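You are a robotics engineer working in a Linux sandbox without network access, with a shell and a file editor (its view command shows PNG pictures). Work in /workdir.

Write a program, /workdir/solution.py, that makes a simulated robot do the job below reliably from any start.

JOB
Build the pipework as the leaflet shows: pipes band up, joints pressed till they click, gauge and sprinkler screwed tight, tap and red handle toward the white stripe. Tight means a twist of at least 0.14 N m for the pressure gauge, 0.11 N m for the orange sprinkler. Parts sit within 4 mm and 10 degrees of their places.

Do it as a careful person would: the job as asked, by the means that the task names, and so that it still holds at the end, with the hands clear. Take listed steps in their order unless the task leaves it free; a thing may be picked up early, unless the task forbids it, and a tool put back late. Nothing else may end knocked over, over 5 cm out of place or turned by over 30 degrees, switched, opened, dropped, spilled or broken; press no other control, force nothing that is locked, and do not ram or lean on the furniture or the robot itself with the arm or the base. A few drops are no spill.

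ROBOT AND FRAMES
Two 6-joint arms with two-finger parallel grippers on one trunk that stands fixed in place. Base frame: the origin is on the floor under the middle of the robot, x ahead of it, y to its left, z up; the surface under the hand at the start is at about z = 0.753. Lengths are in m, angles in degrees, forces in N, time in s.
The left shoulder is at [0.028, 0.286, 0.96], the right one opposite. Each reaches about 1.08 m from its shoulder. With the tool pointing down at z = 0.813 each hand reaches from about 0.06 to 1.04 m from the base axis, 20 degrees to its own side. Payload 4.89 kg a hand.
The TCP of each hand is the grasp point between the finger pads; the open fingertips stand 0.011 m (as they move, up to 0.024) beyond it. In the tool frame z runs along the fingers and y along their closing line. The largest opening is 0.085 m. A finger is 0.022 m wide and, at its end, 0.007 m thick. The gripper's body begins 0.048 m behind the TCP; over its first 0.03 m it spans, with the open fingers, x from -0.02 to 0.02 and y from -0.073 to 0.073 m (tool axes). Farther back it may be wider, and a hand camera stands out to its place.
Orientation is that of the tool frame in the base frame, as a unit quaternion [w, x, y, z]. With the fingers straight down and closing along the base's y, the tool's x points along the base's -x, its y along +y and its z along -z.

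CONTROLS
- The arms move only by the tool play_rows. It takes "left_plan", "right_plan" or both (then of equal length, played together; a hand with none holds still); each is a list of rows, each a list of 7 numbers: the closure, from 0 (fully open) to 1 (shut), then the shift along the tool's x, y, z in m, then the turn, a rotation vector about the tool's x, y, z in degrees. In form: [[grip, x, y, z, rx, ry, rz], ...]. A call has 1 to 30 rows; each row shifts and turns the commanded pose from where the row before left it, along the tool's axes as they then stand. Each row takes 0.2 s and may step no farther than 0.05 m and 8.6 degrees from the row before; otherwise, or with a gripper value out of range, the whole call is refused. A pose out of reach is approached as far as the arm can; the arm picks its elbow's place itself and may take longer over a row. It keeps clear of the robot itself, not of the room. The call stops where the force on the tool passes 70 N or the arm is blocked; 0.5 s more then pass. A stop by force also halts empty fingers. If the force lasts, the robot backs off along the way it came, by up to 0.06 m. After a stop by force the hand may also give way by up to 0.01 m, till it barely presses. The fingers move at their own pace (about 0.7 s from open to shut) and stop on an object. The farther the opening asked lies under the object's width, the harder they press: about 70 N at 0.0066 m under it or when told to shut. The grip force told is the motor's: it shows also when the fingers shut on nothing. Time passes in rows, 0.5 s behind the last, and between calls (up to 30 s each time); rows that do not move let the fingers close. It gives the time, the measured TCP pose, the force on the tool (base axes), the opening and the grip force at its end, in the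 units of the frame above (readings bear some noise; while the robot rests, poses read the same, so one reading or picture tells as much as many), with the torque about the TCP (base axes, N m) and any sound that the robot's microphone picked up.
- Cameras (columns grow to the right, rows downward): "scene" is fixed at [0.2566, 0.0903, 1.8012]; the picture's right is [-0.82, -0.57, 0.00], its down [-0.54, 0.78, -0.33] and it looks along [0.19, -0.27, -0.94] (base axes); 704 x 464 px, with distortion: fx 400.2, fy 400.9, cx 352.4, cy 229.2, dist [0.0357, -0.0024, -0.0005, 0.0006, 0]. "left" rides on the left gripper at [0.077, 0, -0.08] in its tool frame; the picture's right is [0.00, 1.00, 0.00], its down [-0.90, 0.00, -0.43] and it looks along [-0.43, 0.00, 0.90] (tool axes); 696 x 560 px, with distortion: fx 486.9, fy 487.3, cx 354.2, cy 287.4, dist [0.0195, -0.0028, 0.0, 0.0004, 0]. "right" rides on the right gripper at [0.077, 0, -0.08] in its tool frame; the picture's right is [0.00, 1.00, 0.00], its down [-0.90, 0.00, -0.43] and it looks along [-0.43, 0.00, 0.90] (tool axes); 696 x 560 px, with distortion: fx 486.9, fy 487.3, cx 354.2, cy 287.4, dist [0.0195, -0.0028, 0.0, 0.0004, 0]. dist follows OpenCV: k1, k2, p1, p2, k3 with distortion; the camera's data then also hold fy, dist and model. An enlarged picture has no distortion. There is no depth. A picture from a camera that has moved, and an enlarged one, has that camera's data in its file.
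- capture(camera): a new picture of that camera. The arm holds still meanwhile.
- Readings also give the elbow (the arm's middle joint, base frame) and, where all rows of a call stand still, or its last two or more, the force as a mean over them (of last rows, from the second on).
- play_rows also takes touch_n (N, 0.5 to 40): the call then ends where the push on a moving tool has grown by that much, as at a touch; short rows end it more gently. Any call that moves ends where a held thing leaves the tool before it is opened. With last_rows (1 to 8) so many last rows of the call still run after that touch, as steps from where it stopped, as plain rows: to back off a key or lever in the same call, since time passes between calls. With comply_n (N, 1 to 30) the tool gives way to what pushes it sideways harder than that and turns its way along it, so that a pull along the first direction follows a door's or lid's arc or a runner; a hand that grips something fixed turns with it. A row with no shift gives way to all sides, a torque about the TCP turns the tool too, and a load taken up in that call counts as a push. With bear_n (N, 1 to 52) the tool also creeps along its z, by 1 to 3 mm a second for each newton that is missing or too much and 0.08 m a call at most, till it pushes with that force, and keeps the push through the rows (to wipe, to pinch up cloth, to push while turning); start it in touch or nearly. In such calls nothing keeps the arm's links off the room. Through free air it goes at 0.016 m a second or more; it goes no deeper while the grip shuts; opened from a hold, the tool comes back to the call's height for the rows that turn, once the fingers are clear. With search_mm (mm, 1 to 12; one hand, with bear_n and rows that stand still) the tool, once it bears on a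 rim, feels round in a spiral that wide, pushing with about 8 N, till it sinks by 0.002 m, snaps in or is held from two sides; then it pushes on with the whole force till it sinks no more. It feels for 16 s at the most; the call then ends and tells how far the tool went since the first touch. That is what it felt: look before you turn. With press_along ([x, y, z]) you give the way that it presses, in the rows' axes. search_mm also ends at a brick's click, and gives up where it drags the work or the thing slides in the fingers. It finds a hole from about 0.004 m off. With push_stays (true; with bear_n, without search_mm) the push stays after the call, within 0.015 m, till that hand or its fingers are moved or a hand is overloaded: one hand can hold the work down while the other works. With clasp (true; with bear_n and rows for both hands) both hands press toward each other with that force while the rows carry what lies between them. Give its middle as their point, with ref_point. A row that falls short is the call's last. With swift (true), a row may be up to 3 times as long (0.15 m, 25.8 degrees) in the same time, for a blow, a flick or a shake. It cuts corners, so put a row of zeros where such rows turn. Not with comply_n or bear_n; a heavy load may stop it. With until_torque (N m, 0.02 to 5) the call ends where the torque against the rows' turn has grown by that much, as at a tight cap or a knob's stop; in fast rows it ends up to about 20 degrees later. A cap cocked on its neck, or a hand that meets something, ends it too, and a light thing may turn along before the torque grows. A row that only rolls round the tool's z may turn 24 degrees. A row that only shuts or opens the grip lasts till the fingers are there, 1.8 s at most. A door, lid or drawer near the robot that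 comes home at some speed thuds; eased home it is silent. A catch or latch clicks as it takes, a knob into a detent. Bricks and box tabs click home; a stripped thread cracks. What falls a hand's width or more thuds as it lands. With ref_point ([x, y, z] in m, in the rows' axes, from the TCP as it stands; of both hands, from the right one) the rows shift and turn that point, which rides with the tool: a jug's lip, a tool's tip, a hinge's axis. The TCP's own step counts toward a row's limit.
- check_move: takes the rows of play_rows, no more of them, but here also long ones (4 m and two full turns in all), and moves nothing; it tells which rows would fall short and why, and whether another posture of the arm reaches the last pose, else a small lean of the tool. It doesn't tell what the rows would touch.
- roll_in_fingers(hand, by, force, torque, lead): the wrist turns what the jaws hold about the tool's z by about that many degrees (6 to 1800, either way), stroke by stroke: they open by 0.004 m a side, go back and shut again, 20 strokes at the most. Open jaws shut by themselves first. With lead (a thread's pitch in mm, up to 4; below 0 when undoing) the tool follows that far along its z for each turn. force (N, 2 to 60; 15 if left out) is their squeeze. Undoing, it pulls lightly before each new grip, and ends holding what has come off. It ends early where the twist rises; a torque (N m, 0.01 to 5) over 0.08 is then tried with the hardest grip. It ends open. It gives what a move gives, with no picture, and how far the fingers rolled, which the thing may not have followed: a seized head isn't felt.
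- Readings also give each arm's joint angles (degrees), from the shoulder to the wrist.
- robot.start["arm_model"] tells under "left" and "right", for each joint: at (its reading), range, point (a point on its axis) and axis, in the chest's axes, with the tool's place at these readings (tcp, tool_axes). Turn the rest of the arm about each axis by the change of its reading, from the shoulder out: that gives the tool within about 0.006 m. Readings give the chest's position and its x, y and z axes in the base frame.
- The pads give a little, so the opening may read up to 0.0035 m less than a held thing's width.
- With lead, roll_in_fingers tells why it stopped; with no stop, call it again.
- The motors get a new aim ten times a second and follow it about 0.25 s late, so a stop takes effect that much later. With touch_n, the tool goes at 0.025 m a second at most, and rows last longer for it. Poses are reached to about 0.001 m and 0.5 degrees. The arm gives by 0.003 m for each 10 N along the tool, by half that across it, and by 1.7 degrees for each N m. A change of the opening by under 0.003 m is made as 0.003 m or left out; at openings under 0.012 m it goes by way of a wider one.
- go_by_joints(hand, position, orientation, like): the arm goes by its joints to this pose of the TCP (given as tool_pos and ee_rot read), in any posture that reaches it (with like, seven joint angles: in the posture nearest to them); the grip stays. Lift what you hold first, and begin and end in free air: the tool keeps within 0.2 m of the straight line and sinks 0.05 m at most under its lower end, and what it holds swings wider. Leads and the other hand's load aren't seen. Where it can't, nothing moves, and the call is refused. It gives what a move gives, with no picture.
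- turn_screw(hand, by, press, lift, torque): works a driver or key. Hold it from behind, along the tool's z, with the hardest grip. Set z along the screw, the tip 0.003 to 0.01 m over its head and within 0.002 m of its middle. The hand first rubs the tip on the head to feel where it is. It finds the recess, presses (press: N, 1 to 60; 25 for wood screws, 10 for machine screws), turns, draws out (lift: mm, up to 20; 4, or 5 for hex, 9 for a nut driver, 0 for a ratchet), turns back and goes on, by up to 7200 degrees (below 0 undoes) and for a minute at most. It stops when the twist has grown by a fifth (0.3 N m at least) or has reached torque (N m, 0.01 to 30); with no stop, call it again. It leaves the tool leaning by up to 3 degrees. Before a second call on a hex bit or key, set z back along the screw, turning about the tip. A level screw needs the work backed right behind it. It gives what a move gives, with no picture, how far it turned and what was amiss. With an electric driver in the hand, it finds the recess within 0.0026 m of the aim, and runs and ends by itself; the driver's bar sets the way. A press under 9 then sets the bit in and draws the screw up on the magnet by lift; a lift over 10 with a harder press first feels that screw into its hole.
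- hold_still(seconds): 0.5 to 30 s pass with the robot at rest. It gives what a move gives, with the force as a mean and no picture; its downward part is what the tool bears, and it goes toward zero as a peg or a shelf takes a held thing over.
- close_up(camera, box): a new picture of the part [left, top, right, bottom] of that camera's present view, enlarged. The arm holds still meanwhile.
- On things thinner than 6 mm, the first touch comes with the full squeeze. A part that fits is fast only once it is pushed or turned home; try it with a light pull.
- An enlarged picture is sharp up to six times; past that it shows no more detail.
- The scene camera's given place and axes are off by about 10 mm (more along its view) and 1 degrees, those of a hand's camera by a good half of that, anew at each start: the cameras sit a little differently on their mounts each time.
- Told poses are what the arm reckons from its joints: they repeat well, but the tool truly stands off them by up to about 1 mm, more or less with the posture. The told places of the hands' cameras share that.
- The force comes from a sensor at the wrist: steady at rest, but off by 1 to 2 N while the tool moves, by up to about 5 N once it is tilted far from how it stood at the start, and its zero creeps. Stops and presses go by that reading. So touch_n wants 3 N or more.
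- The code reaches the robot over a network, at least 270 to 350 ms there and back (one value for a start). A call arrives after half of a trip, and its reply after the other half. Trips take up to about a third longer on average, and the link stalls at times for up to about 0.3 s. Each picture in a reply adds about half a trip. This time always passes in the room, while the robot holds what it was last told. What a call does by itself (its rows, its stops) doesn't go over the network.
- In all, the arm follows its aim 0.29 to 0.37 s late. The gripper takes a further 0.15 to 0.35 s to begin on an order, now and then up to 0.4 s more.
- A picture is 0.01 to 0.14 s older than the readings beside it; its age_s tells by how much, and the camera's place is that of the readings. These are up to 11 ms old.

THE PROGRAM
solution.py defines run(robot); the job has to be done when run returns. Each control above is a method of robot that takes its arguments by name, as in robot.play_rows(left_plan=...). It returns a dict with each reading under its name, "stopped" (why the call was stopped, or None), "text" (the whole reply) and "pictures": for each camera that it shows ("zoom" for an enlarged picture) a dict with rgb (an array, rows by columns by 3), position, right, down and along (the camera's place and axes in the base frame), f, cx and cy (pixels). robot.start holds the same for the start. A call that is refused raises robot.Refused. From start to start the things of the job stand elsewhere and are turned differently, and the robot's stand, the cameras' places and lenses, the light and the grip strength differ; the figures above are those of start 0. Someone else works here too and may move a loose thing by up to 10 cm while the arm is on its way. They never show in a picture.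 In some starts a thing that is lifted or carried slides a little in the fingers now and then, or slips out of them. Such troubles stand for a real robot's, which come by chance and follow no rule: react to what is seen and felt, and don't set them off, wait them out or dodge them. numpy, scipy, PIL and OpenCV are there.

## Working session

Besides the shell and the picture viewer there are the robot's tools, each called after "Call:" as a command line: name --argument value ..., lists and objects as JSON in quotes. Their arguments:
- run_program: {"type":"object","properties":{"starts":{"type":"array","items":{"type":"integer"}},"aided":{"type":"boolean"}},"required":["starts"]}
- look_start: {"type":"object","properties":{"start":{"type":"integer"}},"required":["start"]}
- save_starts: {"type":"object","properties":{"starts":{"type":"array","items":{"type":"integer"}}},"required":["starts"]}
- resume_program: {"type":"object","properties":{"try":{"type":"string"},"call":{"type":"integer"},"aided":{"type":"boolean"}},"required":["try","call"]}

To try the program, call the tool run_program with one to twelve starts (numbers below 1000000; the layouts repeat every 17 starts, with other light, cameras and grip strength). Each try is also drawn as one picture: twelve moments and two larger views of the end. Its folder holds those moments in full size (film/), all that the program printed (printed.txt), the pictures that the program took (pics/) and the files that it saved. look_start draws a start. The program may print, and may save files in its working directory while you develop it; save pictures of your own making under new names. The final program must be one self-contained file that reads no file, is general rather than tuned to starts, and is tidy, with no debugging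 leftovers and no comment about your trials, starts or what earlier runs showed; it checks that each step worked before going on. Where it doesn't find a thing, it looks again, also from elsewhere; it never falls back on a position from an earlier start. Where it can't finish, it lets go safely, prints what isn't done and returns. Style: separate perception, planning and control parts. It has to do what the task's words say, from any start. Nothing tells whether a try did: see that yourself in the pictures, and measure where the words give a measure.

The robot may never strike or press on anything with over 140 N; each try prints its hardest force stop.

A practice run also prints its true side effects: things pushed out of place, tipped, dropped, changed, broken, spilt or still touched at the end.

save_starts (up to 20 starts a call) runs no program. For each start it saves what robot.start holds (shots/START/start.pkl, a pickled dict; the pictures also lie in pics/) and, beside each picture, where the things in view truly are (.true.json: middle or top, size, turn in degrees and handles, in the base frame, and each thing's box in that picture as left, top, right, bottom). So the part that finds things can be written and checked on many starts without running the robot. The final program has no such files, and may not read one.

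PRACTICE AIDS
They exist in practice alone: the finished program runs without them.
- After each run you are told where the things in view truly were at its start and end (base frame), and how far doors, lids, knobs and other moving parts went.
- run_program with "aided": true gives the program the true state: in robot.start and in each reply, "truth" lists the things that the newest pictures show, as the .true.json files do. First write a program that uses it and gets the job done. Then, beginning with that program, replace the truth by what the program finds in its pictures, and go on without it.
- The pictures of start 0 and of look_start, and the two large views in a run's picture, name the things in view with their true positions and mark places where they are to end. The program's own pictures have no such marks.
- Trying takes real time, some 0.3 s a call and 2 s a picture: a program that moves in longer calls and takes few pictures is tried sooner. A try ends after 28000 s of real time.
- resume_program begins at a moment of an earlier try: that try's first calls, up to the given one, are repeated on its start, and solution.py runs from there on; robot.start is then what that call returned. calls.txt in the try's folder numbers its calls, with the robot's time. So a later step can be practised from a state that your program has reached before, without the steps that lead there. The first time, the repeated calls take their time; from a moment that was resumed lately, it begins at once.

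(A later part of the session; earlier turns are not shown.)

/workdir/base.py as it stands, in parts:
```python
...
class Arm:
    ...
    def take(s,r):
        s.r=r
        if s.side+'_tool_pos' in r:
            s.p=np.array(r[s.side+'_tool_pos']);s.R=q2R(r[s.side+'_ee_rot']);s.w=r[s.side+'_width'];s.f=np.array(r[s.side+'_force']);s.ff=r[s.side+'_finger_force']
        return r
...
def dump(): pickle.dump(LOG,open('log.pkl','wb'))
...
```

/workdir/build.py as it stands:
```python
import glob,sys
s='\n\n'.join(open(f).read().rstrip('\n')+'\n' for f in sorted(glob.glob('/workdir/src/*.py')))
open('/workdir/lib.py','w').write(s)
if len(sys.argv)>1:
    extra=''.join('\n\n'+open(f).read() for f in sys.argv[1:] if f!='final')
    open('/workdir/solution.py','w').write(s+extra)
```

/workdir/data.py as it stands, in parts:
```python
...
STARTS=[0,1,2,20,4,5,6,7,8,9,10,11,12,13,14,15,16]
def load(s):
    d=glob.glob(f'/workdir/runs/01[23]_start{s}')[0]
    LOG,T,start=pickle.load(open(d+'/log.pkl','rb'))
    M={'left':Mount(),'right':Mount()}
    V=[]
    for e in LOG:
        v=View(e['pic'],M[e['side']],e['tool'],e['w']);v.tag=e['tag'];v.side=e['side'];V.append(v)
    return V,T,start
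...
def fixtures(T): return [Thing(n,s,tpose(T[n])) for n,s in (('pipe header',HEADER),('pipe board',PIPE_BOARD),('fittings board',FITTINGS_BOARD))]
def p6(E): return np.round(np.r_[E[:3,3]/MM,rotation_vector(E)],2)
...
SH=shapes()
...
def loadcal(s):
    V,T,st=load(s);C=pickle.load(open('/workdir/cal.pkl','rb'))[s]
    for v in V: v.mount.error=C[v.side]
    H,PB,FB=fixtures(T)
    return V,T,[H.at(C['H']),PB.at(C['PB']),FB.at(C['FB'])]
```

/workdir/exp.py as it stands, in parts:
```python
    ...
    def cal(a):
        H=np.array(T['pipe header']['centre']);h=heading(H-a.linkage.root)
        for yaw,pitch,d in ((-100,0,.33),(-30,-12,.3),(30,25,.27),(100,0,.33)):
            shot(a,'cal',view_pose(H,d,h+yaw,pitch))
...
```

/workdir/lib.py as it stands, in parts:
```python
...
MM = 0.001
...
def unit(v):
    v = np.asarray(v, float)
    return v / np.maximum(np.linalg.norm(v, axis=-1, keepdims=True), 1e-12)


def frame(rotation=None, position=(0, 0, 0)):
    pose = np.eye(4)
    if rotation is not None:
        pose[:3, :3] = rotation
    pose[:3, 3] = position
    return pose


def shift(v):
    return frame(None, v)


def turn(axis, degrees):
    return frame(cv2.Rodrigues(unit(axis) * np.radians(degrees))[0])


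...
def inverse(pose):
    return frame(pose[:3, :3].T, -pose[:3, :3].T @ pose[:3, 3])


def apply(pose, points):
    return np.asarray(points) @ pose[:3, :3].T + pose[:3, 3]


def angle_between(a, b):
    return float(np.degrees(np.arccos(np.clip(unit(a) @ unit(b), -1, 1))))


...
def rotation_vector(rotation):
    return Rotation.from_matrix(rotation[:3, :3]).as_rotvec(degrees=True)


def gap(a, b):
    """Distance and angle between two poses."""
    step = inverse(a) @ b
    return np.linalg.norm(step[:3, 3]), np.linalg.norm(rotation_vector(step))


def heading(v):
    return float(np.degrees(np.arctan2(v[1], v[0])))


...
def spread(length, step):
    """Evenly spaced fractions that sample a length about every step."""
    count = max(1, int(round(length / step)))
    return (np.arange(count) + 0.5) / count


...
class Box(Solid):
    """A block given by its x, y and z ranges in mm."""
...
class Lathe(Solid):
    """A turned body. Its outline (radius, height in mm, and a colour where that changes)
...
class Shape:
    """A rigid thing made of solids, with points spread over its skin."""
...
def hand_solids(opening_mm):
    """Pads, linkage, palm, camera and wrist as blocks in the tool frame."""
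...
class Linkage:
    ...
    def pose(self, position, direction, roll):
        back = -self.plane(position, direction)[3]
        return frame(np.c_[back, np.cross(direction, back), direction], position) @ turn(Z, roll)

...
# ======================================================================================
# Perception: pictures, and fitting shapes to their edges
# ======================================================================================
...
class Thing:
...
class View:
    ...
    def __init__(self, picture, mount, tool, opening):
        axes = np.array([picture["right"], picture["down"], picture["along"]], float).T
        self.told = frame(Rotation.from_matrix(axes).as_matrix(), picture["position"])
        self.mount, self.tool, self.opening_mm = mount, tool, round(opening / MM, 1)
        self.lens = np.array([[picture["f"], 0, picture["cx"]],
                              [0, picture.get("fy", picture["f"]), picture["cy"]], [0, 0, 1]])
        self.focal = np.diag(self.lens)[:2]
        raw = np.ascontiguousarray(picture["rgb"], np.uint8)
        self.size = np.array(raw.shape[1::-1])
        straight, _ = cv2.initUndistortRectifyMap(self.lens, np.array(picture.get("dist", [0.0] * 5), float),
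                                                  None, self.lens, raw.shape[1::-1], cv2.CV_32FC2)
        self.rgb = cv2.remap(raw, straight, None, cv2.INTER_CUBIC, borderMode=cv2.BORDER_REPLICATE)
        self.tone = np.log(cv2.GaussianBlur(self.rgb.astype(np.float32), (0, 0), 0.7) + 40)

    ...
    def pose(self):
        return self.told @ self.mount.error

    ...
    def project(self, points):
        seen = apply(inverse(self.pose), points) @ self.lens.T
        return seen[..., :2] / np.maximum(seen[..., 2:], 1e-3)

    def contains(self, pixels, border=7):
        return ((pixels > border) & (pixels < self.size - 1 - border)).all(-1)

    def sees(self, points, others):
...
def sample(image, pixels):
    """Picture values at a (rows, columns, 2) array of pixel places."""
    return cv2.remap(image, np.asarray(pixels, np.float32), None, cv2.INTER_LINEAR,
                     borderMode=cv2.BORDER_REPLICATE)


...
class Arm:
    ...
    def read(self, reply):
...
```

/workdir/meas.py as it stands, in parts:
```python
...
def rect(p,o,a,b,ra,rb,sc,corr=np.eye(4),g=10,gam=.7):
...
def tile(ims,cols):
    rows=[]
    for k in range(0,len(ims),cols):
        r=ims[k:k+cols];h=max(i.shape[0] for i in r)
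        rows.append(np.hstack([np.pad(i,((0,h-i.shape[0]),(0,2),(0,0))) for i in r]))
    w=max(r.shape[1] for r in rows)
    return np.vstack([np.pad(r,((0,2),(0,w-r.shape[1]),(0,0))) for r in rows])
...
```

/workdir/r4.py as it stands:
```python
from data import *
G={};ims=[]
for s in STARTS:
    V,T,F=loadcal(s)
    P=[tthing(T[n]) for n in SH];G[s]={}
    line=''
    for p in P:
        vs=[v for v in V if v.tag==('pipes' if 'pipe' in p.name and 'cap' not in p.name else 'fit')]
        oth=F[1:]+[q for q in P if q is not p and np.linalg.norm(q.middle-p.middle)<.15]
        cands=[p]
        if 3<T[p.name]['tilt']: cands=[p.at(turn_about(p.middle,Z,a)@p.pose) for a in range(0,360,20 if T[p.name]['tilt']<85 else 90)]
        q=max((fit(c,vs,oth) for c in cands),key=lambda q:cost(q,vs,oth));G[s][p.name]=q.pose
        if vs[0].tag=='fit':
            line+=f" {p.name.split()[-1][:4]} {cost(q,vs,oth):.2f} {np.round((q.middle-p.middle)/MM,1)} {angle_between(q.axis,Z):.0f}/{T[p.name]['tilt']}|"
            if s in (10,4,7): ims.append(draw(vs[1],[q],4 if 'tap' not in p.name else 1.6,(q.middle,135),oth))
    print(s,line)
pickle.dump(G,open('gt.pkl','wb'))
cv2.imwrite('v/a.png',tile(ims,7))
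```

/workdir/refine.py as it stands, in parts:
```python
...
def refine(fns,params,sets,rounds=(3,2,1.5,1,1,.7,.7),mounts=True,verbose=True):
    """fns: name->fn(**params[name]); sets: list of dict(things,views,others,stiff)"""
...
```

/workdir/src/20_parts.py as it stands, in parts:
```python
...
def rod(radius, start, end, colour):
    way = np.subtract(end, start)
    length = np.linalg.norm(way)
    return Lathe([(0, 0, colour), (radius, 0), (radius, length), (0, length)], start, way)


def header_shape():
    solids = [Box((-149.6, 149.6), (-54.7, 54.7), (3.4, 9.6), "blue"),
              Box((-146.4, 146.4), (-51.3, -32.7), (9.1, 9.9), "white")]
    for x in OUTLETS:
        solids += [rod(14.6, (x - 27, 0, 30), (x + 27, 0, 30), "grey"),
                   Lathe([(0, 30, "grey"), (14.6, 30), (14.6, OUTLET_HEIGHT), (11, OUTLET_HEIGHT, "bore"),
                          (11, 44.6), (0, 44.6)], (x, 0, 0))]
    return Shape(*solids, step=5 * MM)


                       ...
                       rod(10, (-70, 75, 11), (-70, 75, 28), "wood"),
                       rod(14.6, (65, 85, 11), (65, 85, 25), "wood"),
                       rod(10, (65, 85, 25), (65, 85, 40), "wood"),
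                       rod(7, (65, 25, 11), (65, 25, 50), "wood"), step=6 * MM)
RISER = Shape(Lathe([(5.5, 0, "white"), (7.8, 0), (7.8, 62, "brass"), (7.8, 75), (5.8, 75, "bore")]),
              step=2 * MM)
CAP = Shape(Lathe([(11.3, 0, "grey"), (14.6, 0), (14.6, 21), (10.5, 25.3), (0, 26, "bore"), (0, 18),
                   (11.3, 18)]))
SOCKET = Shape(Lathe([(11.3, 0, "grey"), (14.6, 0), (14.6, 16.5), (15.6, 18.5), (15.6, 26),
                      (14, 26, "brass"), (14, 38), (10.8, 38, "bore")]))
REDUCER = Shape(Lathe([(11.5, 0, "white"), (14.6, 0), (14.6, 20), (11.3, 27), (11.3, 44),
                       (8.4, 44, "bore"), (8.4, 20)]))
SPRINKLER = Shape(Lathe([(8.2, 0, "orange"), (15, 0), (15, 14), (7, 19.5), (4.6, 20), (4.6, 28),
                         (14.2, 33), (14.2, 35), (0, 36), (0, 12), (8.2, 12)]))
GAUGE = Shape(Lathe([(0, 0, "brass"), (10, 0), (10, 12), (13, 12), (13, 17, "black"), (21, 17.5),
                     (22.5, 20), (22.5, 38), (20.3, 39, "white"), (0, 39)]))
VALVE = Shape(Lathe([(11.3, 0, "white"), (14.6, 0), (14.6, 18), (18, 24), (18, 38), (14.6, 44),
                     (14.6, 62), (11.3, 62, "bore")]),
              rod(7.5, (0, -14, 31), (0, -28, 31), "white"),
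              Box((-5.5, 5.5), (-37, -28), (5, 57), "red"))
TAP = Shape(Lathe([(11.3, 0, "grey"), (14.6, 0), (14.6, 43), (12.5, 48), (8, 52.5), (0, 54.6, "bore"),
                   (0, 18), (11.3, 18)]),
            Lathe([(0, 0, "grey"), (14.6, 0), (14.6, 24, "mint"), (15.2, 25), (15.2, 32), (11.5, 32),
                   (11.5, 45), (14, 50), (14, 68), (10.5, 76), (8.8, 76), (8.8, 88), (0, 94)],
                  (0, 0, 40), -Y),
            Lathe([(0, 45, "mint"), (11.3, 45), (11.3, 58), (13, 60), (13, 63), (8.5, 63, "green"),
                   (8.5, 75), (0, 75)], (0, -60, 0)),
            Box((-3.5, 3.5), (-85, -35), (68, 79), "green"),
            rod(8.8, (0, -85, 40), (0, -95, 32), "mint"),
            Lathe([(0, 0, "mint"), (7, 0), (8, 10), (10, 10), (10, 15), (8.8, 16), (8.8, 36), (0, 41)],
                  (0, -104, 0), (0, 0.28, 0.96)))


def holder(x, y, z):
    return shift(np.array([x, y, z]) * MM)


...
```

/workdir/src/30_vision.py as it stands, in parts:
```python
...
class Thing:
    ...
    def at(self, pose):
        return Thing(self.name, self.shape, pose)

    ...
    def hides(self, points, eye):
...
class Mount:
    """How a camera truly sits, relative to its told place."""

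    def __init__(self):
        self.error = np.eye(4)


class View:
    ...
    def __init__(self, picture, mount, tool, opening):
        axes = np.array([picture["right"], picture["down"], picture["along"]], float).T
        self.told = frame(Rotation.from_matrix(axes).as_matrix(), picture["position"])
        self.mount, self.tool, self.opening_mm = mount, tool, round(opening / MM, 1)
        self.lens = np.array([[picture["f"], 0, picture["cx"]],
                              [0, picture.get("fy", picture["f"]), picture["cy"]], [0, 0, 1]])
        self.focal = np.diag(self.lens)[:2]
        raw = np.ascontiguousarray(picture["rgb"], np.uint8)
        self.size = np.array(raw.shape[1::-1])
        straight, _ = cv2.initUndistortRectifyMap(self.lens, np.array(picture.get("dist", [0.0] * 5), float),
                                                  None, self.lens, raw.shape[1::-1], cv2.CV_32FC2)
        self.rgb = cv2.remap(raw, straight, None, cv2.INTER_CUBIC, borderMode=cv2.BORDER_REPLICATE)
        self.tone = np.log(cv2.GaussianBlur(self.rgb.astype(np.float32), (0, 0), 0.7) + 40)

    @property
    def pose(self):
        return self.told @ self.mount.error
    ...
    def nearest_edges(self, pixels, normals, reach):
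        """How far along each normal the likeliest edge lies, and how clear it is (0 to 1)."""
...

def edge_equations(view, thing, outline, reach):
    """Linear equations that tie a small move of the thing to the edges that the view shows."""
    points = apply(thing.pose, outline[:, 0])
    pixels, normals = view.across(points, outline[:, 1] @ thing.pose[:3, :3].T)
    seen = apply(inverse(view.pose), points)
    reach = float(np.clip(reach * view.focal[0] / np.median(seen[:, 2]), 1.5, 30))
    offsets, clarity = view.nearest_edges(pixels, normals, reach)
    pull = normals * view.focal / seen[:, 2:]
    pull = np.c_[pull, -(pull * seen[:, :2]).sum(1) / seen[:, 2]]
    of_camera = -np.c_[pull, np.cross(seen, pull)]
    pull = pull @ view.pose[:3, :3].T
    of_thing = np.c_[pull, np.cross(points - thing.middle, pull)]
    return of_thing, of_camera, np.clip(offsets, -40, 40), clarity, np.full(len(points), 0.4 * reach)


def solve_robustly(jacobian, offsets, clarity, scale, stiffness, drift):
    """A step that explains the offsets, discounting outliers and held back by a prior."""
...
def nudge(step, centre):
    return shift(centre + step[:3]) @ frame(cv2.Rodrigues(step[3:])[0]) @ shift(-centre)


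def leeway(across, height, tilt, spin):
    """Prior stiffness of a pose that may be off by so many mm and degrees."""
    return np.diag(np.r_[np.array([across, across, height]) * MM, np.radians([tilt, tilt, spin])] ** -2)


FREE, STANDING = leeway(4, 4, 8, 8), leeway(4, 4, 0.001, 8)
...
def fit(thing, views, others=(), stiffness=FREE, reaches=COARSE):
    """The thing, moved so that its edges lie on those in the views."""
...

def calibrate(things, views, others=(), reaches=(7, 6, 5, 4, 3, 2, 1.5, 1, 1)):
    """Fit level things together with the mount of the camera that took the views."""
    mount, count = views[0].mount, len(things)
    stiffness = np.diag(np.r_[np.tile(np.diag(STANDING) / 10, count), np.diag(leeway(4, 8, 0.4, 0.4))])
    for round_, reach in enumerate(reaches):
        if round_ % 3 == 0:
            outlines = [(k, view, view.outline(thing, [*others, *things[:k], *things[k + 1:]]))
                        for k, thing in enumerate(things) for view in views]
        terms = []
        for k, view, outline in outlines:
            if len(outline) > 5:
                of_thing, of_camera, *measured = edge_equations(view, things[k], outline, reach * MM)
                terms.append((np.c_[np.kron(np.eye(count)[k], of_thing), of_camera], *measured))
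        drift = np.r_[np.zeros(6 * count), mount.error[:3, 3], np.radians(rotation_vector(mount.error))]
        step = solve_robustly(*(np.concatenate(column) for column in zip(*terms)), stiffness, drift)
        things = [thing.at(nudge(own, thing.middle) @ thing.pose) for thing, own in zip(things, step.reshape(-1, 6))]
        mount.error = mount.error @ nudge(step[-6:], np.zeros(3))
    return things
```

```bash
cd /workdir && export OMP_NUM_THREADS=1; python3 - <<'EOF'
s=open('src/20_parts.py').read()
i=s.index('RISER = ');j=s.index('def holder')
s=s[:i]+'''RISER = Shape(Lathe([(5.5, 0, "white"), (7.8, 0), (7.8, 62, "brass"), (7.8, 75), (5.8, 75, "bore")]),
              step=2 * MM)
CAP = Shape(Lathe([*mouth("grey"), (14.5, 19.6), (10.5, 25.3), (0, 26, "bore"), (0, 18), (11, 18)]))
SOCKET = Shape(Lathe([*mouth("grey"), (14.5, 16), (15.4, 18), (15.4, 26.2), (13.7, 26.2, "brass"),
                      (13.7, 38), (10.5, 38, "bore")]))
REDUCER = Shape(Lathe([*mouth("white"), (14.5, 18.2), (11.5, 27.2), (11.5, 44), (10.2, 44, "bevel"),
                       (8, 41.8, "bore"), (8, 22), (11, 18)]))
SPRINKLER = Shape(Lathe([(8, 0, "orange"), (14.6, 0), (14.6, 15.5), (7, 19.5), (4.4, 20), (4.4, 27.7),
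                         (14, 33), (14, 33.6), (0, 36), (0, 12), (8, 12)]))
GAUGE = Shape(Lathe([(0, 0, "brass"), (10, 0), (10, 12), (13, 12), (13, 17, "black"), (21, 17.5),
                     (22.5, 20), (22.5, 38.2), (20.3, 39, "white"), (0, 39)]))
VALVE = Shape(Lathe([*mouth("white"), (14.5, 18.5), (18, 23), (18, 39), (14.5, 43.5), (14.5, 62),
                     (11, 62, "bore")]),
              rod(7.5, (0, -14, 31), (0, -27, 31), "white"),
              Box((-4.5, 4.5), (-36.2, -26.5), (6.2, 55.2), "red"))
TAP = Shape(Lathe([*mouth("grey"), *dome(14.5, 33), (0, 18, "bore"), (11, 18)]),
            Lathe([(0, -8, "grey"), (12, -4), (14.6, 0), (14.6, 25.8, "mint"), (14.6, 33.6), (11.5, 33.6),
                   (11.5, 45.3), (14.2, 50.3), (14.2, 70.2), (10.5, 76.5), (8.8, 76.5), *dome(8.8, 84)],
                  (0, 0, 33), -Y),
            Lathe([(0, 33, "mint"), (11.3, 33), (11.3, 52), (12.8, 54), (12.8, 57), (8.5, 57, "green"),
                   (8, 68), (0, 71)], (0, -60.5, 0)),
            Box((-3.8, 3.8), (-85, -36), (63.3, 72.1), "green"),
            Lathe([(0, -8.8, "mint"), (4.4, -7.6), (7.6, -4.4), (8.8, 0), *dome(8.8, 12.2)],
                  (0, -84, 33), (0, -11, -5)),
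            Lathe([(0, 0, "mint"), (7, 0), (8, 10), (9.8, 10), (9.8, 15), (8.8, 16), *dome(8.8, 28)],
                  (0, -105.5, -4.6), (0, 0.31, 1)), step=3 * MM)


'''+s[j:]
s=s.replace('''def header_shape():''','''def mouth(colour):
    """The bevelled lower end with which a fitting slips over a pipe."""
    return [(11, 2.3, "bevel"), (13.2, 0, colour), (14.5, 0)]


def dome(radius, height):
    return [(radius * a, height + radius * b) for a, b in ((1, 0), (0.866, 0.5), (0.5, 0.866), (0, 1))]


def header_shape():''')
s=s.replace('rod(14.6, (65, 85, 11), (65, 85, 25), "wood")','rod(14.6, (65, 85, 11), (65, 85, 31), "wood")').replace('rod(10, (65, 85, 25), (65, 85, 40), "wood")','rod(10, (65, 85, 31), (65, 85, 45), "wood")')
open('src/20_parts.py','w').write(s)
EOF
python3 build.py; python3 r4.py | sed 's/  */ /g' | cut -c1-75 | head -5; cat > r6.py <<'EOF'
from data import *
import matplotlib
EOF
python3 r6.py; python3 -c "
from data import *
G=pickle.load(open('gt.pkl','rb'));C=pickle.load(open('cal.pkl','rb'))
for n in ['elbow tap','white stop valve','pressure gauge','pipe end cap']:
    a=np.array([p6(inverse(C[s]['FB'])@G[s][n]) for s in STARTS]);print(n,a.mean(0),a.std(0))
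for n in ['red-banded pipe','thin riser pipe']:
    a=np.array([p6(inverse(C[s]['PB'])@G[s][n]) for s in STARTS]);print(n,a.mean(0),a.std(0))
for n in ['threaded socket','white reducer','orange sprinkler']:
    print(n,[(*np.round(apply(inverse(C[s]['FB'])@G[s][n],SH[n].middle)/MM).astype(int).tolist(),round(angle_between(G[s][n][:3,2],Z))) for s in STARTS])
"
```

```text
0 valv 0.62 [ 0.5 0.6 -1. ] 0/0| tap 0.49 [ 0.4 0.4 -1.2] 1/1| gaug 0.66 [-
1 valv 0.62 [ 0.5 -0.3 -0.5] 0/0| tap 0.48 [ 0.4 -0.5 -0.7] 1/1| gaug 0.71 
2 valv 0.62 [ 0.4 1.3 -0.3] 0/0| tap 0.49 [-0.1 0.6 -1.4] 1/1| gaug 0.66 [0
20 valv 0.63 [ 0.8 0.5 -0.6] 0/0| tap 0.50 [ 0.7 0.2 -1.7] 1/1| gaug 0.65 [
4 valv 0.50 [ 1.5 -0.8 1.5] 0/0| tap 0.44 [ 0.6 -0.8 0.3] 1/1| gaug 0.53 [ 
elbow tap [64.832 85.334 31.636  0.742  0.219 -0.189] [0.155 0.184 0.424 0.106 0.087 0.047]
white stop valve [-70.192  75.066  13.048   0.332  -0.159   0.358] [0.124 0.188 0.397 0.122 0.107 0.147]
pressure gauge [-69.624  -4.753  12.539   0.764  -0.735   0.164] [0.451 0.226 0.449 0.332 0.64  0.302]
pipe end cap [-70.117 -80.306  12.544  -0.143  -0.359   0.129] [0.107 0.131 0.421 0.237 0.211 0.309]
red-banded pipe [ 70.285 -49.907  11.348   0.141  -0.236  -0.075] [0.137 0.2   0.301 0.154 0.096 0.3  ]
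thin riser pipe [ 0.031 49.552 11.995 -0.442  0.057 -0.077] [0.242 0.366 0.308 0.298 0.198 0.3  ]
threaded socket [(-64, -137, 21, 72), (10, 14, 26, 91), (0, 76, 29, 2), (-2, 65, 26, 90), (92, -90, 27, 92), (8, 84, 26, 89), (0, 75, 30, 1), (0, 75, 30, 1), (-13, 79, 26, 90), (-5, 58, 26, 89), (-15, 66, 27, 91), (-5, -139, 19, 72), (14, 66, 27, 90), (-25, -86, 27, 89), (100, -62, 26, 90), (-10, 82, 26, 90), (-40, -136, 15, 89)]
white reducer [(-34, -150, 14, 96), (86, -56, 25, 95), (-13, -58, 25, 95), (-16, -162, 14, 95), (41, -178, 14, 96), (-5, -107, 25, 96), (103, -65, 25, 97), (53, -163, 15, 95), (4, 19, 25, 97), (2, -58, 25, 95), (138, -13, 14, 95), (-2, -79, 25, 97), (66, -91, 25, 98), (59, -91, 25, 96), (-12, 20, 24, 96), (-15, 39, 24, 97), (50, -182, 15, 95)]
orange sprinkler [(95, -71, 30, 0), (20, -144, 15, 92), (92, -67, 30, 0), (69, -85, 30, 0), (-45, -138, 20, 1), (39, -61, 30, 1), (36, -138, 20, 1), (-39, -139, 24, 25), (36, -78, 30, 1), (77, -117, 30, 0), (36, -168, 15, 90), (58, -169, 15, 91), (-12, -136, 19, 0), (4, -14, 31, 0), (74, -173, 15, 91), (-41, -174, 14, 92), (-8, 2, 30, 0)]Traceback (most recent call last):
  File "/workdir/r6.py", line 2, in <module>
    import matplotlib
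ModuleNotFoundError: No module named 'matplotlib'
```

```bash
cd /workdir && export OMP_NUM_THREADS=1; cat > r6.py <<'EOF'
from data import *
G=pickle.load(open('gt.pkl','rb'))
R=[]
for s in STARTS:
    V,T,F=loadcal(s);P=[Thing(n,SH[n],G[s][n]) for n in SH]+F
    for k,v in enumerate(V):
        if v.tag=='pads':continue
        L=np.log(cv2.GaussianBlur(v.rgb.astype(np.float32),(0,0),.8)+8)
        for p in P:
            pts=p.points;nr=p.shape.normals@p.pose[:3,:3].T
            ok=((unit(v.eye-pts)*nr).sum(1)>.35)&v.contains(v.project(pts))
            if ok.sum()<10: continue
            i=np.flatnonzero(ok);i=i[np.random.permutation(len(i))[:150]]
            i=i[v.sees(pts[i]+.001*nr[i],P)]
            if len(i)<5: continue
            c=sample(L,v.project(pts[i])[None])[0]
            R+=[(s,v.side,k,p.name,cn,*cc) for cn,cc in zip(p.shape.colours[i],c)]
        g=np.stack(np.meshgrid(np.arange(-.07,.2,.02),np.arange(-.45,.45,.02),[0]),-1).reshape(-1,3)+F[0].pose[:3,3]
        g=g[v.sees(g+[0,0,.001],P)]
        if len(g): R+=[(s,v.side,k,'table','table',*cc) for cc in sample(L,v.project(g)[None])[0]]
A=np.array([r[5:] for r in R]);K=[np.array([r[i] for r in R]) for i in range(5)]
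pickle.dump((A,K),open('col.pkl','wb'))
EOF
python3 r6.py; cat > r7.py <<'EOF'
from data import *
A,(S,SD,KV,N,C)=pickle.load(open('col.pkl','rb'))
F=np.c_[A[:,0]-A[:,1],A[:,2]-A[:,1],A.max(1)]
for ref in ('none','table','hgrey'):
    G=F.copy()
    for s in STARTS:
        for sd in ('left','right'):
            m=(S==s)&(SD==sd)
            if ref!='none': G[m]-=np.median(F[m&((C=='table') if ref=='table' else (N=='pipe header')&(C=='grey'))],0)
    print(ref)
    for c in np.unique(C.astype(str)):
        m=C==c
        if ref=='none' and c not in('table','grey','blue','wood'): continue
        med=np.array([np.median(G[m&(S==s)&(SD==sd)],0) for s in STARTS for sd in ('left','right') if (m&(S==s)&(SD==sd)).sum()>20])
        if len(med): print(f'  {c:7s}',np.round(np.median(G[m],0),2),'all',np.round((np.percentile(G[m],90,0)-np.percentile(G[m],10,0))/2.56,2),'between',np.round(med.std(0),2))
print([np.round(np.median(F[(S==5)&(KV==k)&(C=='table'),2]),2) for k in range(21) if ((S==5)&(KV==k)&(C=='table')).any()])
EOF
python3 r7.py | sed 's/np.float32//g'
```

```text
none
  blue    [-0.32  0.34  4.69] all [0.18 0.19 0.35] between [0.07 0.06 0.11]
  grey    [-0.04 -0.02  4.71] all [0.05 0.06 0.31] between [0.04 0.04 0.12]
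  table   [-0.   -0.09  5.04] all [0.05 0.05 0.2 ] between [0.04 0.05 0.14]
  wood    [ 0.14 -0.29  4.64] all [0.05 0.07 0.34] between [0.04 0.05 0.15]
table
  bevel   [-0.01  0.03 -0.46] all [0.03 0.04 0.31] between [0.02 0.02 0.19]
  black   [ 0.01  0.   -1.16] all [0.05 0.06 0.32] between [0.02 0.02 0.14]
  blue    [-0.32  0.43 -0.38] all [0.18 0.19 0.35] between [0.07 0.05 0.12]
  bore    [-0.05  0.08 -1.26] all [0.06 0.07 0.54] between [0.02 0.03 0.21]
  brass   [ 0.22 -0.55 -0.6 ] all [0.06 0.18 0.2 ] between [0.02 0.07 0.07]
  green   [-0.65 -0.36 -0.37] all [0.12 0.08 0.24] between [0.06 0.1  0.19]
  grey    [-0.04  0.08 -0.35] all [0.03 0.04 0.31] between [0.02 0.02 0.09]
  mint    [-0.34 -0.19 -0.22] all [0.06 0.04 0.27] between [0.04 0.03 0.21]
  orange  [ 0.66 -0.72 -0.05] all [0.09 0.31 0.31] between [0.04 0.21 0.23]
  red     [ 1.   -0.06 -0.35] all [0.2  0.14 0.25] between [0.09 0.12 0.12]
  table   [0. 0. 0.] all [0.01 0.01 0.13] between [0. 0. 0.]
  white   [-0.01  0.05  0.01] all [0.02 0.03 0.28] between [0.01 0.02 0.12]
  wood    [ 0.14 -0.2  -0.41] all [0.03 0.05 0.33] between [0.02 0.03 0.09]
  yellow  [ 0.16 -1.03 -0.6 ] all [0.04 0.35 0.14] between [0.03 0.14 0.09]
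hgrey
  bevel   [ 0.05 -0.07 -0.12] all [0.03 0.04 0.35] between [0.01 0.02 0.2 ]
  black   [ 0.07 -0.1  -0.76] all [0.05 0.06 0.33] between [0.01 0.02 0.18]
  blue    [-0.26  0.34 -0.02] all [0.17 0.19 0.35] between [0.07 0.04 0.09]
  bore    [ 0.01 -0.02 -0.92] all [0.06 0.06 0.55] between [0.02 0.02 0.27]
  brass   [ 0.27 -0.65 -0.23] all [0.06 0.19 0.23] between [0.02 0.08 0.14]
  green   [-0.59 -0.46  0.05] all [0.12 0.07 0.24] between [0.06 0.1  0.24]
  grey    [ 0.02 -0.02  0.02] all [0.03 0.04 0.32] between [0.01 0.01 0.13]
  mint    [-0.28 -0.29  0.21] all [0.06 0.04 0.26] between [0.03 0.03 0.24]
  orange  [ 0.71 -0.82  0.35] all [0.09 0.31 0.34] between [0.04 0.21 0.3 ]
  red     [ 1.06 -0.16  0.02] all [0.2  0.15 0.28] between [0.09 0.12 0.16]
  table   [ 0.06 -0.1   0.34] all [0.01 0.02 0.2 ] between [0.01 0.02 0.14]
  white   [ 0.04 -0.05  0.43] all [0.02 0.03 0.29] between [0.01 0.01 0.15]
  wood    [ 0.2  -0.3  -0.05] all [0.03 0.05 0.33] between [0.02 0.03 0.11]
  yellow  [ 0.22 -1.13 -0.29] all [0.04 0.36 0.15] between [0.03 0.14 0.12]
[(4.96), (4.9), (4.95), (4.97), (5.01), (4.95), (5.02), (5.03), (4.86), (5.06), (5.11), (5.09), (5.04), (5.06), (5.13), (5.01), (5.03), (5.02), (4.93)]
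```

```bash
cd /workdir && export OMP_NUM_THREADS=1
cat > r8.py <<'EOF'
from data import *
ims=[]
for s in STARTS:
    V,T,F=loadcal(s);_,_,st=load(s)
    p=st['pictures']['scene']
    a=unit((F[1].pose[:3,3]-F[2].pose[:3,3])*[1,1,0]);b=np.cross(a,Z)
    im=rect(p,F[2].pose[:3,3],-a,b,(-1000,500),(-350,550),.25,g=100,gam=.8);cv2.putText(im,f'{s} {heading(b):.0f}',(25,40),0,.7,(0,255,255),2);ims.append(im)
cv2.imwrite('v/a.png',tile(ims,5))
EOF
python3 r8.py
```

```text
(no output)
```

View /workdir/v/a.png

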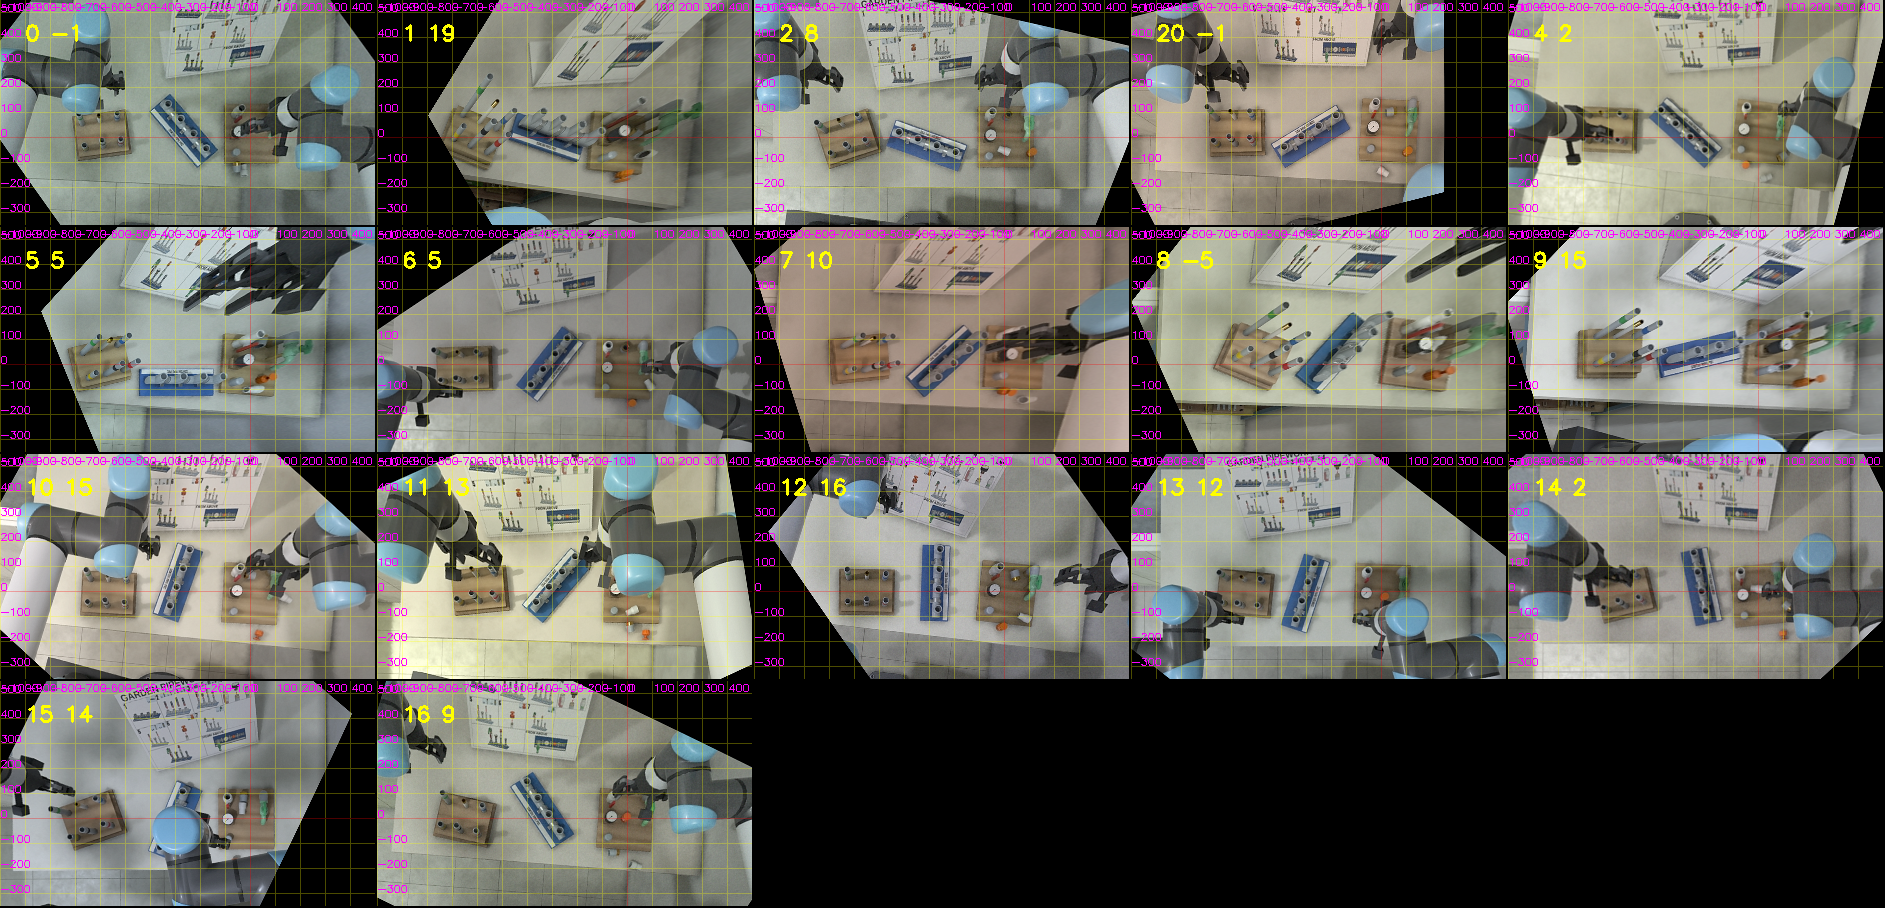

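```bash
cd /workdir && export OMP_NUM_THREADS=1
python3 - <<'EOF'
s=open('src/30_vision.py').read()
s=s.replace('''    """How a camera truly sits, relative to its told place."""

    def __init__(self):
        self.error = np.eye(4)
''','''    """How a camera truly sits, relative to its told place, and how it shows the table's colour."""

    def __init__(self):
        self.error, self.table_hue = np.eye(4), np.array([0, -0.09, 5.0], np.float32)

    def balance(self, views):
        """Take the commonest pale colour in the middle of the views as the table's."""
        hues = np.concatenate([view.hue[200:420:4, ::4].reshape(-1, 3) for view in views])
        for width in (0.17, 0.1, 0.05):
            near = np.linalg.norm((hues - self.table_hue) / (width, width, 0.8), axis=1) < 1
            if near.any():
                self.table_hue = np.median(hues[near], axis=0)
''')
s=s.replace('''        self.rgb = cv2.remap(raw, straight, None, cv2.INTER_CUBIC, borderMode=cv2.BORDER_REPLICATE)
        self.tone = np.log(cv2.GaussianBlur(self.rgb.astype(np.float32), (0, 0), 0.7) + 40)
''','''        self.rgb = cv2.remap(raw, straight, None, cv2.INTER_CUBIC, borderMode=cv2.BORDER_REPLICATE)
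        smooth = cv2.GaussianBlur(self.rgb.astype(np.float32), (0, 0), 0.7)
        self.tone, levels = np.log(smooth + 40), np.log(smooth + 8)
        self.hue = np.dstack([levels[..., ::2] - levels[..., 1:2], levels.max(2)])
''')
i=s.index('def calibrate(');s=s[:i].rstrip()+'\n'
s=s.replace('''def edge_equations(view, thing, outline, reach):
    """Linear equations that tie a small move of the thing to the edges that the view shows."""
''','''def edge_equations(view, thing, outline, reach, guide=None):
    """Linear equations that tie a small move of the thing, or of the camera, to the edges that
    the view shows. With a guide, those edges are taken to be the guide's."""
''').replace('''    offsets, clarity = view.nearest_edges(pixels, normals, reach)
''','''    offsets, clarity = view.nearest_edges(pixels, normals, reach)
    if guide is not None:
        offsets = ((view.project(apply(guide.pose, outline[:, 0])) - pixels) * normals).sum(1)
        clarity = np.ones_like(clarity)
''').replace('np.clip(offsets, -40, 40)','np.clip(offsets, -60, 60)')
open('src/30_vision.py','w').write(s)
EOF
cat > src/35_search.py <<'EOF'
# ======================================================================================
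# Perception: searching pictures for a shape, and judging what was found
# ======================================================================================

# Logarithms of red to green, blue to green and brightness, each relative to the table top.
HUES = {"grey": (-0.04, 0.08, -0.3), "white": (-0.01, 0.05, 0.05), "black": (0, 0.02, -1.15),
        "bore": (-0.03, 0.04, -1.2), "wood": (0.14, -0.2, -0.4), "brass": (0.22, -0.55, -0.55),
        "orange": (0.66, -0.75, -0.05), "red": (1.0, -0.06, -0.35), "yellow": (0.16, -1.0, -0.5),
        "green": (-0.65, -0.36, -0.4), "mint": (-0.34, -0.19, -0.2), "blue": (-0.4, 0.48, -0.4)}
DIRECTIONS = 8


def likeness(colour, hues):
    """How well picture hues match a colour, 0 to 1."""
    expected = np.array(HUES[colour], np.float32)
    width = (0.15 if colour in ("bore", "black") else 0.05) + 0.27 * np.hypot(*expected[:2])
    return np.exp(-0.5 * (((hues - expected) / np.float32([width, width, 0.55])) ** 2).sum(-1))


def agreement(thing, views, others=()):
    """How well the views bear out a thing's edges and colours (0 to 1); None if it is out of sight."""
    edges, colours, hues = [], [], []
    points, normals = thing.points, thing.shape.normals @ thing.pose[:3, :3].T
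    for view in views:
        outline = view.outline(thing, others)
        facing = np.flatnonzero((unit(view.eye - points) * normals).sum(1) > 0.25)
        facing = facing[view.sees(points[facing] + MM * normals[facing], [thing, *others])]
        if len(outline) > 12 and len(facing) > 12:
            _, _, offsets, clarity, scale = edge_equations(view, thing, outline, 1.5 * MM)
            edges.append(clarity * np.exp(-(0.7 * offsets / scale) ** 2))
            colours.append(thing.shape.colours[facing])
            hues.append(sample(view.hue, view.project(points[facing])[None])[0] - view.mount.table_hue)
    if sum(map(len, edges)) < 40:
        return None
    colours, hues = np.concatenate(colours), np.concatenate(hues)
    matches = [likeness(colour, hues[colours == colour]).mean()
               for colour in HUES if (colours == colour).sum() > 8] or [0.5]
    return float(np.concatenate(edges).mean() * np.sqrt(np.sqrt(np.mean(matches) * min(matches))))


@functools.cache
def sketch(shape, azimuth, elevation):
    """A few of the edges, and of the skin points of each colour, that show from one direction."""
    eye = shape.middle + 0.35 * (turn(Z, azimuth) @ turn(Y, -elevation))[:3, 0]
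    shuffled = np.random.default_rng(0).permutation
    facing = shuffled(np.flatnonzero((unit(eye - shape.points) * shape.normals).sum(1) > 0.3))[:400]
    facing = facing[~shape.hides(shape.points[facing] + MM * shape.normals[facing], eye)]
    skin = {colour: shape.points[facing[shape.colours[facing] == colour][:14]] for colour in HUES}
    return (shuffled(shape.edges(eye, 1.4 * shape.step))[:70],
            {colour: points for colour, points in skin.items() if len(points) > 5})


class Overhead:
    """A view redrawn as a map of a level plane, with its edges split by direction."""

    def __init__(self, view, low, high, level, cell):
        self.eye, self.low, self.level, self.cell = view.eye, low[:2], level, cell
        x, y = np.meshgrid(np.arange(low[0], high[0], cell), np.arange(low[1], high[1], cell))
        pixels = view.project(np.dstack([x, y, np.full_like(x, level)]))
        blur = 0.4 * cell * view.focal[0] / (view.eye[2] - level)
        tone, hue = (sample(cv2.GaussianBlur(image, (0, 0), blur), pixels) for image in (view.tone, view.hue))
        fingers = np.zeros(view.size[::-1], np.uint8)
        for solid in hand_solids(view.opening_mm)[:10]:
            corners = view.project(apply(view.tool, solid.corners())).astype(np.int32)
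            cv2.fillConvexPoly(fingers, cv2.convexHull(corners), 1)
        self.unseen = (~view.contains(pixels, 2) | (sample(fingers, pixels) > 0)).ravel()
        self.width, self.hue, self.colours = x.shape[1], hue.reshape(-1, 3) - view.mount.table_hue, {}
        dy, dx = (slope.reshape(-1, 3) for slope in np.gradient(tone, axis=(0, 1)))
        xx, xy, yy = (dx * dx).sum(1), (dx * dy).sum(1), (dy * dy).sum(1)
        angles = np.arange(DIRECTIONS, dtype=np.float32)[:, None] * np.pi / DIRECTIONS
        along = np.cos(angles) ** 2 * xx + np.sin(2 * angles) * xy + np.sin(angles) ** 2 * yy
        self.edges = (xx + yy - along) / (xx + yy + 3 * along + 0.05 ** 2)
        self.edges[:, self.unseen] = 0.3

    def places(self, points):
        drop = (self.eye[2] - self.level) / np.maximum(self.eye[2] - points[..., 2:], MM)
        return (self.eye[:2] + (points[..., :2] - self.eye[:2]) * drop - self.low) / self.cell

    def index(self, places):
        return np.round(places).astype(np.int32) @ np.int32([1, self.width])

    def colour(self, name):
        if name not in self.colours:
            self.colours[name] = np.where(self.unseen, np.float32(0.4), likeness(name, self.hue))
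        return self.colours[name]

    def match(self, shape, pose, middles):
        """How well the shape, turned as in pose, matches with its middle at each of some nearby places."""
        sight = apply(inverse(pose), self.eye) - shape.middle
        azimuth, elevation = heading(sight), 90 - angle_between(sight, Z)
        centre = self.places(apply(pose, shape.middle))
        if shape.round:
            pose, azimuth = pose @ turn(Z, azimuth), 0
        edges, skin = sketch(shape, 20 * round(azimuth / 20), 6 * round(elevation / 6))
        starts = self.index(self.places(middles))[:, None]
        places = self.places(apply(pose, edges[:, 0]))
        along = self.places(apply(pose, edges[:, 0] + MM * edges[:, 1])) - places
        layers = np.round(np.arctan2(along[:, 1], along[:, 0]) * DIRECTIONS / np.pi).astype(int) % DIRECTIONS
        outline = self.edges.take(starts + self.index(places - centre) + layers * len(self.hue), mode="clip")
        matches = [self.colour(name).take(starts + self.index(self.places(apply(pose, points)) - centre),
                                          mode="clip").mean(1) for name, points in skin.items()]
        return outline.mean(1) * np.sqrt(np.mean(matches, axis=0))


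def scan(thing, turns, spots, views, others=(), count=1):
    """The likeliest few poses of a thing that rests, turned in one of some ways, on one of the spots."""
    shape = thing.shape
    heights = [-apply(rotation, shape.points - shape.middle)[:, 2].min() for rotation in turns]
    margin, level = 1.5 * shape.radius + 0.03, np.median(spots[:, 2]) + np.median(heights)
    maps = [Overhead(view, spots.min(0) - margin, spots.max(0) + margin, level, grain(shape) / 2) for view in views]
    seen = np.array([view.sees(spots + np.median(heights) * Z, others) for view in views])
    tiles = np.unique(np.floor((spots[:, :2] - spots[:, :2].min(0)) / (40 * grain(shape))), axis=0,
                      return_inverse=True)[1].ravel()
    scores = np.zeros((len(turns), len(spots)))
    for tile in range(tiles.max() + 1):
        for overhead, visible in zip(maps, seen):
            here = np.flatnonzero((tiles == tile) & visible)
            for k, (rotation, height) in enumerate(zip(turns, heights) if len(here) else ()):
                middles = spots[here] + height * Z
                pose = shift(middles.mean(0)) @ rotation @ shift(-shape.middle)
                scores[k, here] += overhead.match(shape, pose, middles)
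    scores /= seen.sum(0) + 0.3
    found, axes = [], np.array([rotation[:3, 2] for rotation in turns])
    for _ in range(count):
        k, spot = np.unravel_index(scores.argmax(), scores.shape)
        found.append(thing.at(shift(spots[spot] + heights[k] * Z) @ turns[k] @ shift(-shape.middle)))
        alike = axes @ axes[k] > 0.75 if shape.round else [gap(turns[k], other)[1] < 40 for other in turns]
        scores[np.ix_(alike, np.linalg.norm(spots - spots[spot], axis=1) < 0.7 * shape.radius)] = 0
    return found


def grain(shape):
    """How finely a search for the shape has to step."""
    return max(3 * MM, shape.radius / 22)


def spins(shape, rotation=np.eye(4)):
    """A rotation turned about the vertical in steps fine enough for a search."""
    lever = shape.radius * (np.hypot(*rotation[:2, 2]) if shape.round else 1)
    return [turn(Z, 360 * f) @ rotation for f in spread(2 * np.pi * lever, 2.7 * grain(shape))]


def resting_turns(shape):
    """The ways in which a part may stand, lean or lie."""
    if shape.round:
        leans = [turn(X, tilt) for tilt in ((0, 22, 70, 93, 112, 160, 180) if shape.height < 0.05 else (0, 90))]
    else:
        leans = [np.eye(4)] + [turn(X, 90) @ turn(Z, roll) for roll in (-115, -90, -65, 65, 90, 115, 180)]
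    return [rotation for lean in leans for rotation in spins(shape, lean)]


def grid(centre, reach, step):
    """Points on a level rectangle about a centre."""
    x, y = np.meshgrid(*[np.arange(-half, half + step / 2, step) for half in np.broadcast_to(reach, 2)])
    return centre + np.c_[x.ravel(), y.ravel(), np.zeros(x.size)]


def calibrate(things, views):
    """Fit roughly known level things together with the mount of the camera that took the views."""
    mount, count = views[0].mount, len(things)
    stiffness = np.diag(np.r_[np.tile(np.diag(STANDING) / 10, count), np.diag(leeway(4, 8, 0.4, 0.4))])
    sightings = []
    for (k, thing), view in itertools.product(enumerate(things), views):
        if view.sees(thing.points[::20], ()).mean() > 0.6:
            turns = [turn(Z, angle) @ frame(thing.pose[:3, :3]) for angle in (-6, -3, 0, 3, 6)]
            guide, = scan(thing, turns, grid(thing.pose[:3, 3], 0.04, 3 * MM), [view])
            sightings.append((k, view, fit(guide, [view], stiffness=STANDING / 10)))
    for round_, reach in enumerate((20, 10, 6, 4, 3, 2, 1.5, 1, 1, 1, 1, 1)):
        if round_ % 3 == 0:
            outlines = [view.outline(things[k], ()) for k, view, _ in sightings]
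        terms = []
        for (k, view, guide), outline in zip(sightings, outlines):
            of_thing, of_camera, *measured = edge_equations(view, things[k], outline, reach * MM,
                                                            guide if round_ < 3 else None)
            terms.append((np.c_[np.kron(np.eye(count)[k], of_thing), of_camera], *measured))
        drift = np.r_[np.zeros(6 * count), mount.error[:3, 3], np.radians(rotation_vector(mount.error))]
        step = solve_robustly(*(np.concatenate(column) for column in zip(*terms)), stiffness, drift)
        things = [thing.at(nudge(own, thing.middle) @ thing.pose) for thing, own in zip(things, step.reshape(-1, 6))]
        mount.error = mount.error @ nudge(step[-6:], np.zeros(3))
    return things
EOF
python3 build.py; cat > t1.py <<'EOF'
from data import *
import time
C=pickle.load(open('cal.pkl','rb'))
for s in STARTS:
    V,T,st=load(s);F=fixtures(T);t0=time.time()
    sv=[v for v in V if v.tag=='survey']
    for sd in ('left','right'): x=[v for v in sv if v.side==sd];x[0].mount.balance(x)
    out=[];line=f'{s} '
    for f in F:
        c,=scan(f,spins(f.shape),grid([0.62,0,0.753],(0.3,0.7),grain(f.shape)),sv,out)
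        e=p6(inverse(f.pose)@c.pose);line+=f'{e[[0,1,2,5]].round()} ';out.append(c)
    line+=f'{time.time()-t0:.1f}s'
    for sd,k in (('left',1),('right',2)):
        vs=[v for v in V if v.side==sd and v.tag!='pads']
        a=calibrate([out[0],out[k]],vs);line+=f' {sd} {np.abs(p6(inverse(C[s][sd])@vs[0].mount.error)).reshape(2,3).max(1)} {agreement(a[0],vs):.2f} {agreement(a[1],vs):.2f}'
    print(line,f'{time.time()-t0:.1f}s')
EOF
python3 t1.py | sed 's/  */ /g'
```

```text
0 [-8. -1. -3. 3.] [ 3. 3. 0. 179.] [-13. -1. -0. 179.] 3.2s left [10.6 1.11] 0.11 0.21 right [13.52 0.6 ] 0.16 0.11 4.7s
1 [-8. 6. 3. -1.] [ 1. 8. 6. 179.] [ -3. 2. 6. 177.] 2.3s left [10.13 1.16] 0.09 0.19 right [0.87 0.05] 0.51 0.30 3.7s
2 [-9. -1. -6. 3.] [ 2. -4. -3. -2.] [ 1. 1. -4. 1.] 2.1s left [14.98 0.71] 0.11 0.17 right [10.7 1.24] 0.21 0.17 3.6s
20 [-10. -7. 8. -3.] [-2. 6. 11. 2.] [ 2. 0. 10. -0.] 2.2s left [0.18 0.03] 0.54 0.47 right [6.16 0.59] 0.29 0.18 3.7s
4 [ 8. -1. -4. 3.] [-6. 0. -1. 2.] [ -4. 7. -2. -177.] 2.2s left [9.78 0.41] 0.14 0.24 right [42.14 3.38] 0.07 0.08 3.8s
5 [-2. 1. -8. 0.] [ 0. -4. -5. -180.] [ -0. 1. -6. 177.] 2.3s left [1.4 0.23] 0.46 0.46 right [13.58 0.63] 0.07 0.10 4.1s
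6 [ 5. 7. -4. 1.] [ 6. 7. -1. 178.] [ -8. 6. -2. -178.] 2.2s left [14.49 1.03] 0.09 0.17 right [1.45 0.71] 0.45 0.15 3.8s
7 [ 6. -2. 3. 3.] [-11. 2. 6. 1.] [-12. 1. 6. 178.] 2.2s left [5.37 1.14] 0.33 0.18 right [31.39 0.09] 0.09 0.08 3.8s
8 [-12. 1. 8. 0.] [ 3. 2. 11. 179.] [-16. -8. 10. 2.] 2.2s left [14.31 1.06] 0.31 0.23 right [6.79 0.59] 0.10 0.09 3.5s
9 [-2. -2. 3. 1.] [-3. 4. 6. 1.] [ -6. 0. 6. -180.] 2.2s left [0.03 0. ] 0.57 0.53 right [15.3 0.54] 0.11 0.10 3.7s
10 [-7. -3. 6. -3.] [ 2. 6. 9. -180.] [ 7. 6. 8. -180.] 2.2s left [13.23 1.02] 0.17 0.21 right [4.8 0.59] 0.24 0.18 3.7s
11 [13. 4. -3. -1.] [ 3. -5. 0. -180.] [ 2. 0. -0. -180.] 2.2s left [16.9 0.48] 0.13 0.24 right [12.13 0.87] 0.22 0.12 3.7s
12 [-9. 3. -2. 4.] [-10. 1. 1. 1.] [-3. 5. 0. -1.] 2.3s left [6.69 0.74] 0.19 0.18 right [13.41 0.36] 0.09 0.07 4.0s
13 [ 8. -5. -4. 2.] [ -7. 17. -1. 179.] [ 7. -8. -2. -178.] 2.3s left [25.18 0.67] 0.07 0.13 right [22.53 1.28] 0.06 0.09 3.6s
14 [ 0. 5. -7. 4.] [-8. 4. -4. -0.] [-8. 8. -4. 1.] 2.3s left [9.81 0.72] 0.08 0.26 right [4.76 0.97] 0.26 0.21 4.0s
15 [ 2. 4. -5. 1.] [ -3. -2. -2. -179.] [ 6. -1. -2. 178.] 2.2s left [1.87 0.35] 0.46 0.49 right [5.69 0.37] 0.14 0.14 3.8s
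16 [-3. 0. 1. 0.] [ 6. 9. 4. -178.] [-8. 6. 4. -2.] 2.3s left [2.35 0.54] 0.28 0.26 right [20.94 0.6 ] 0.09 0.11 4.0s
```

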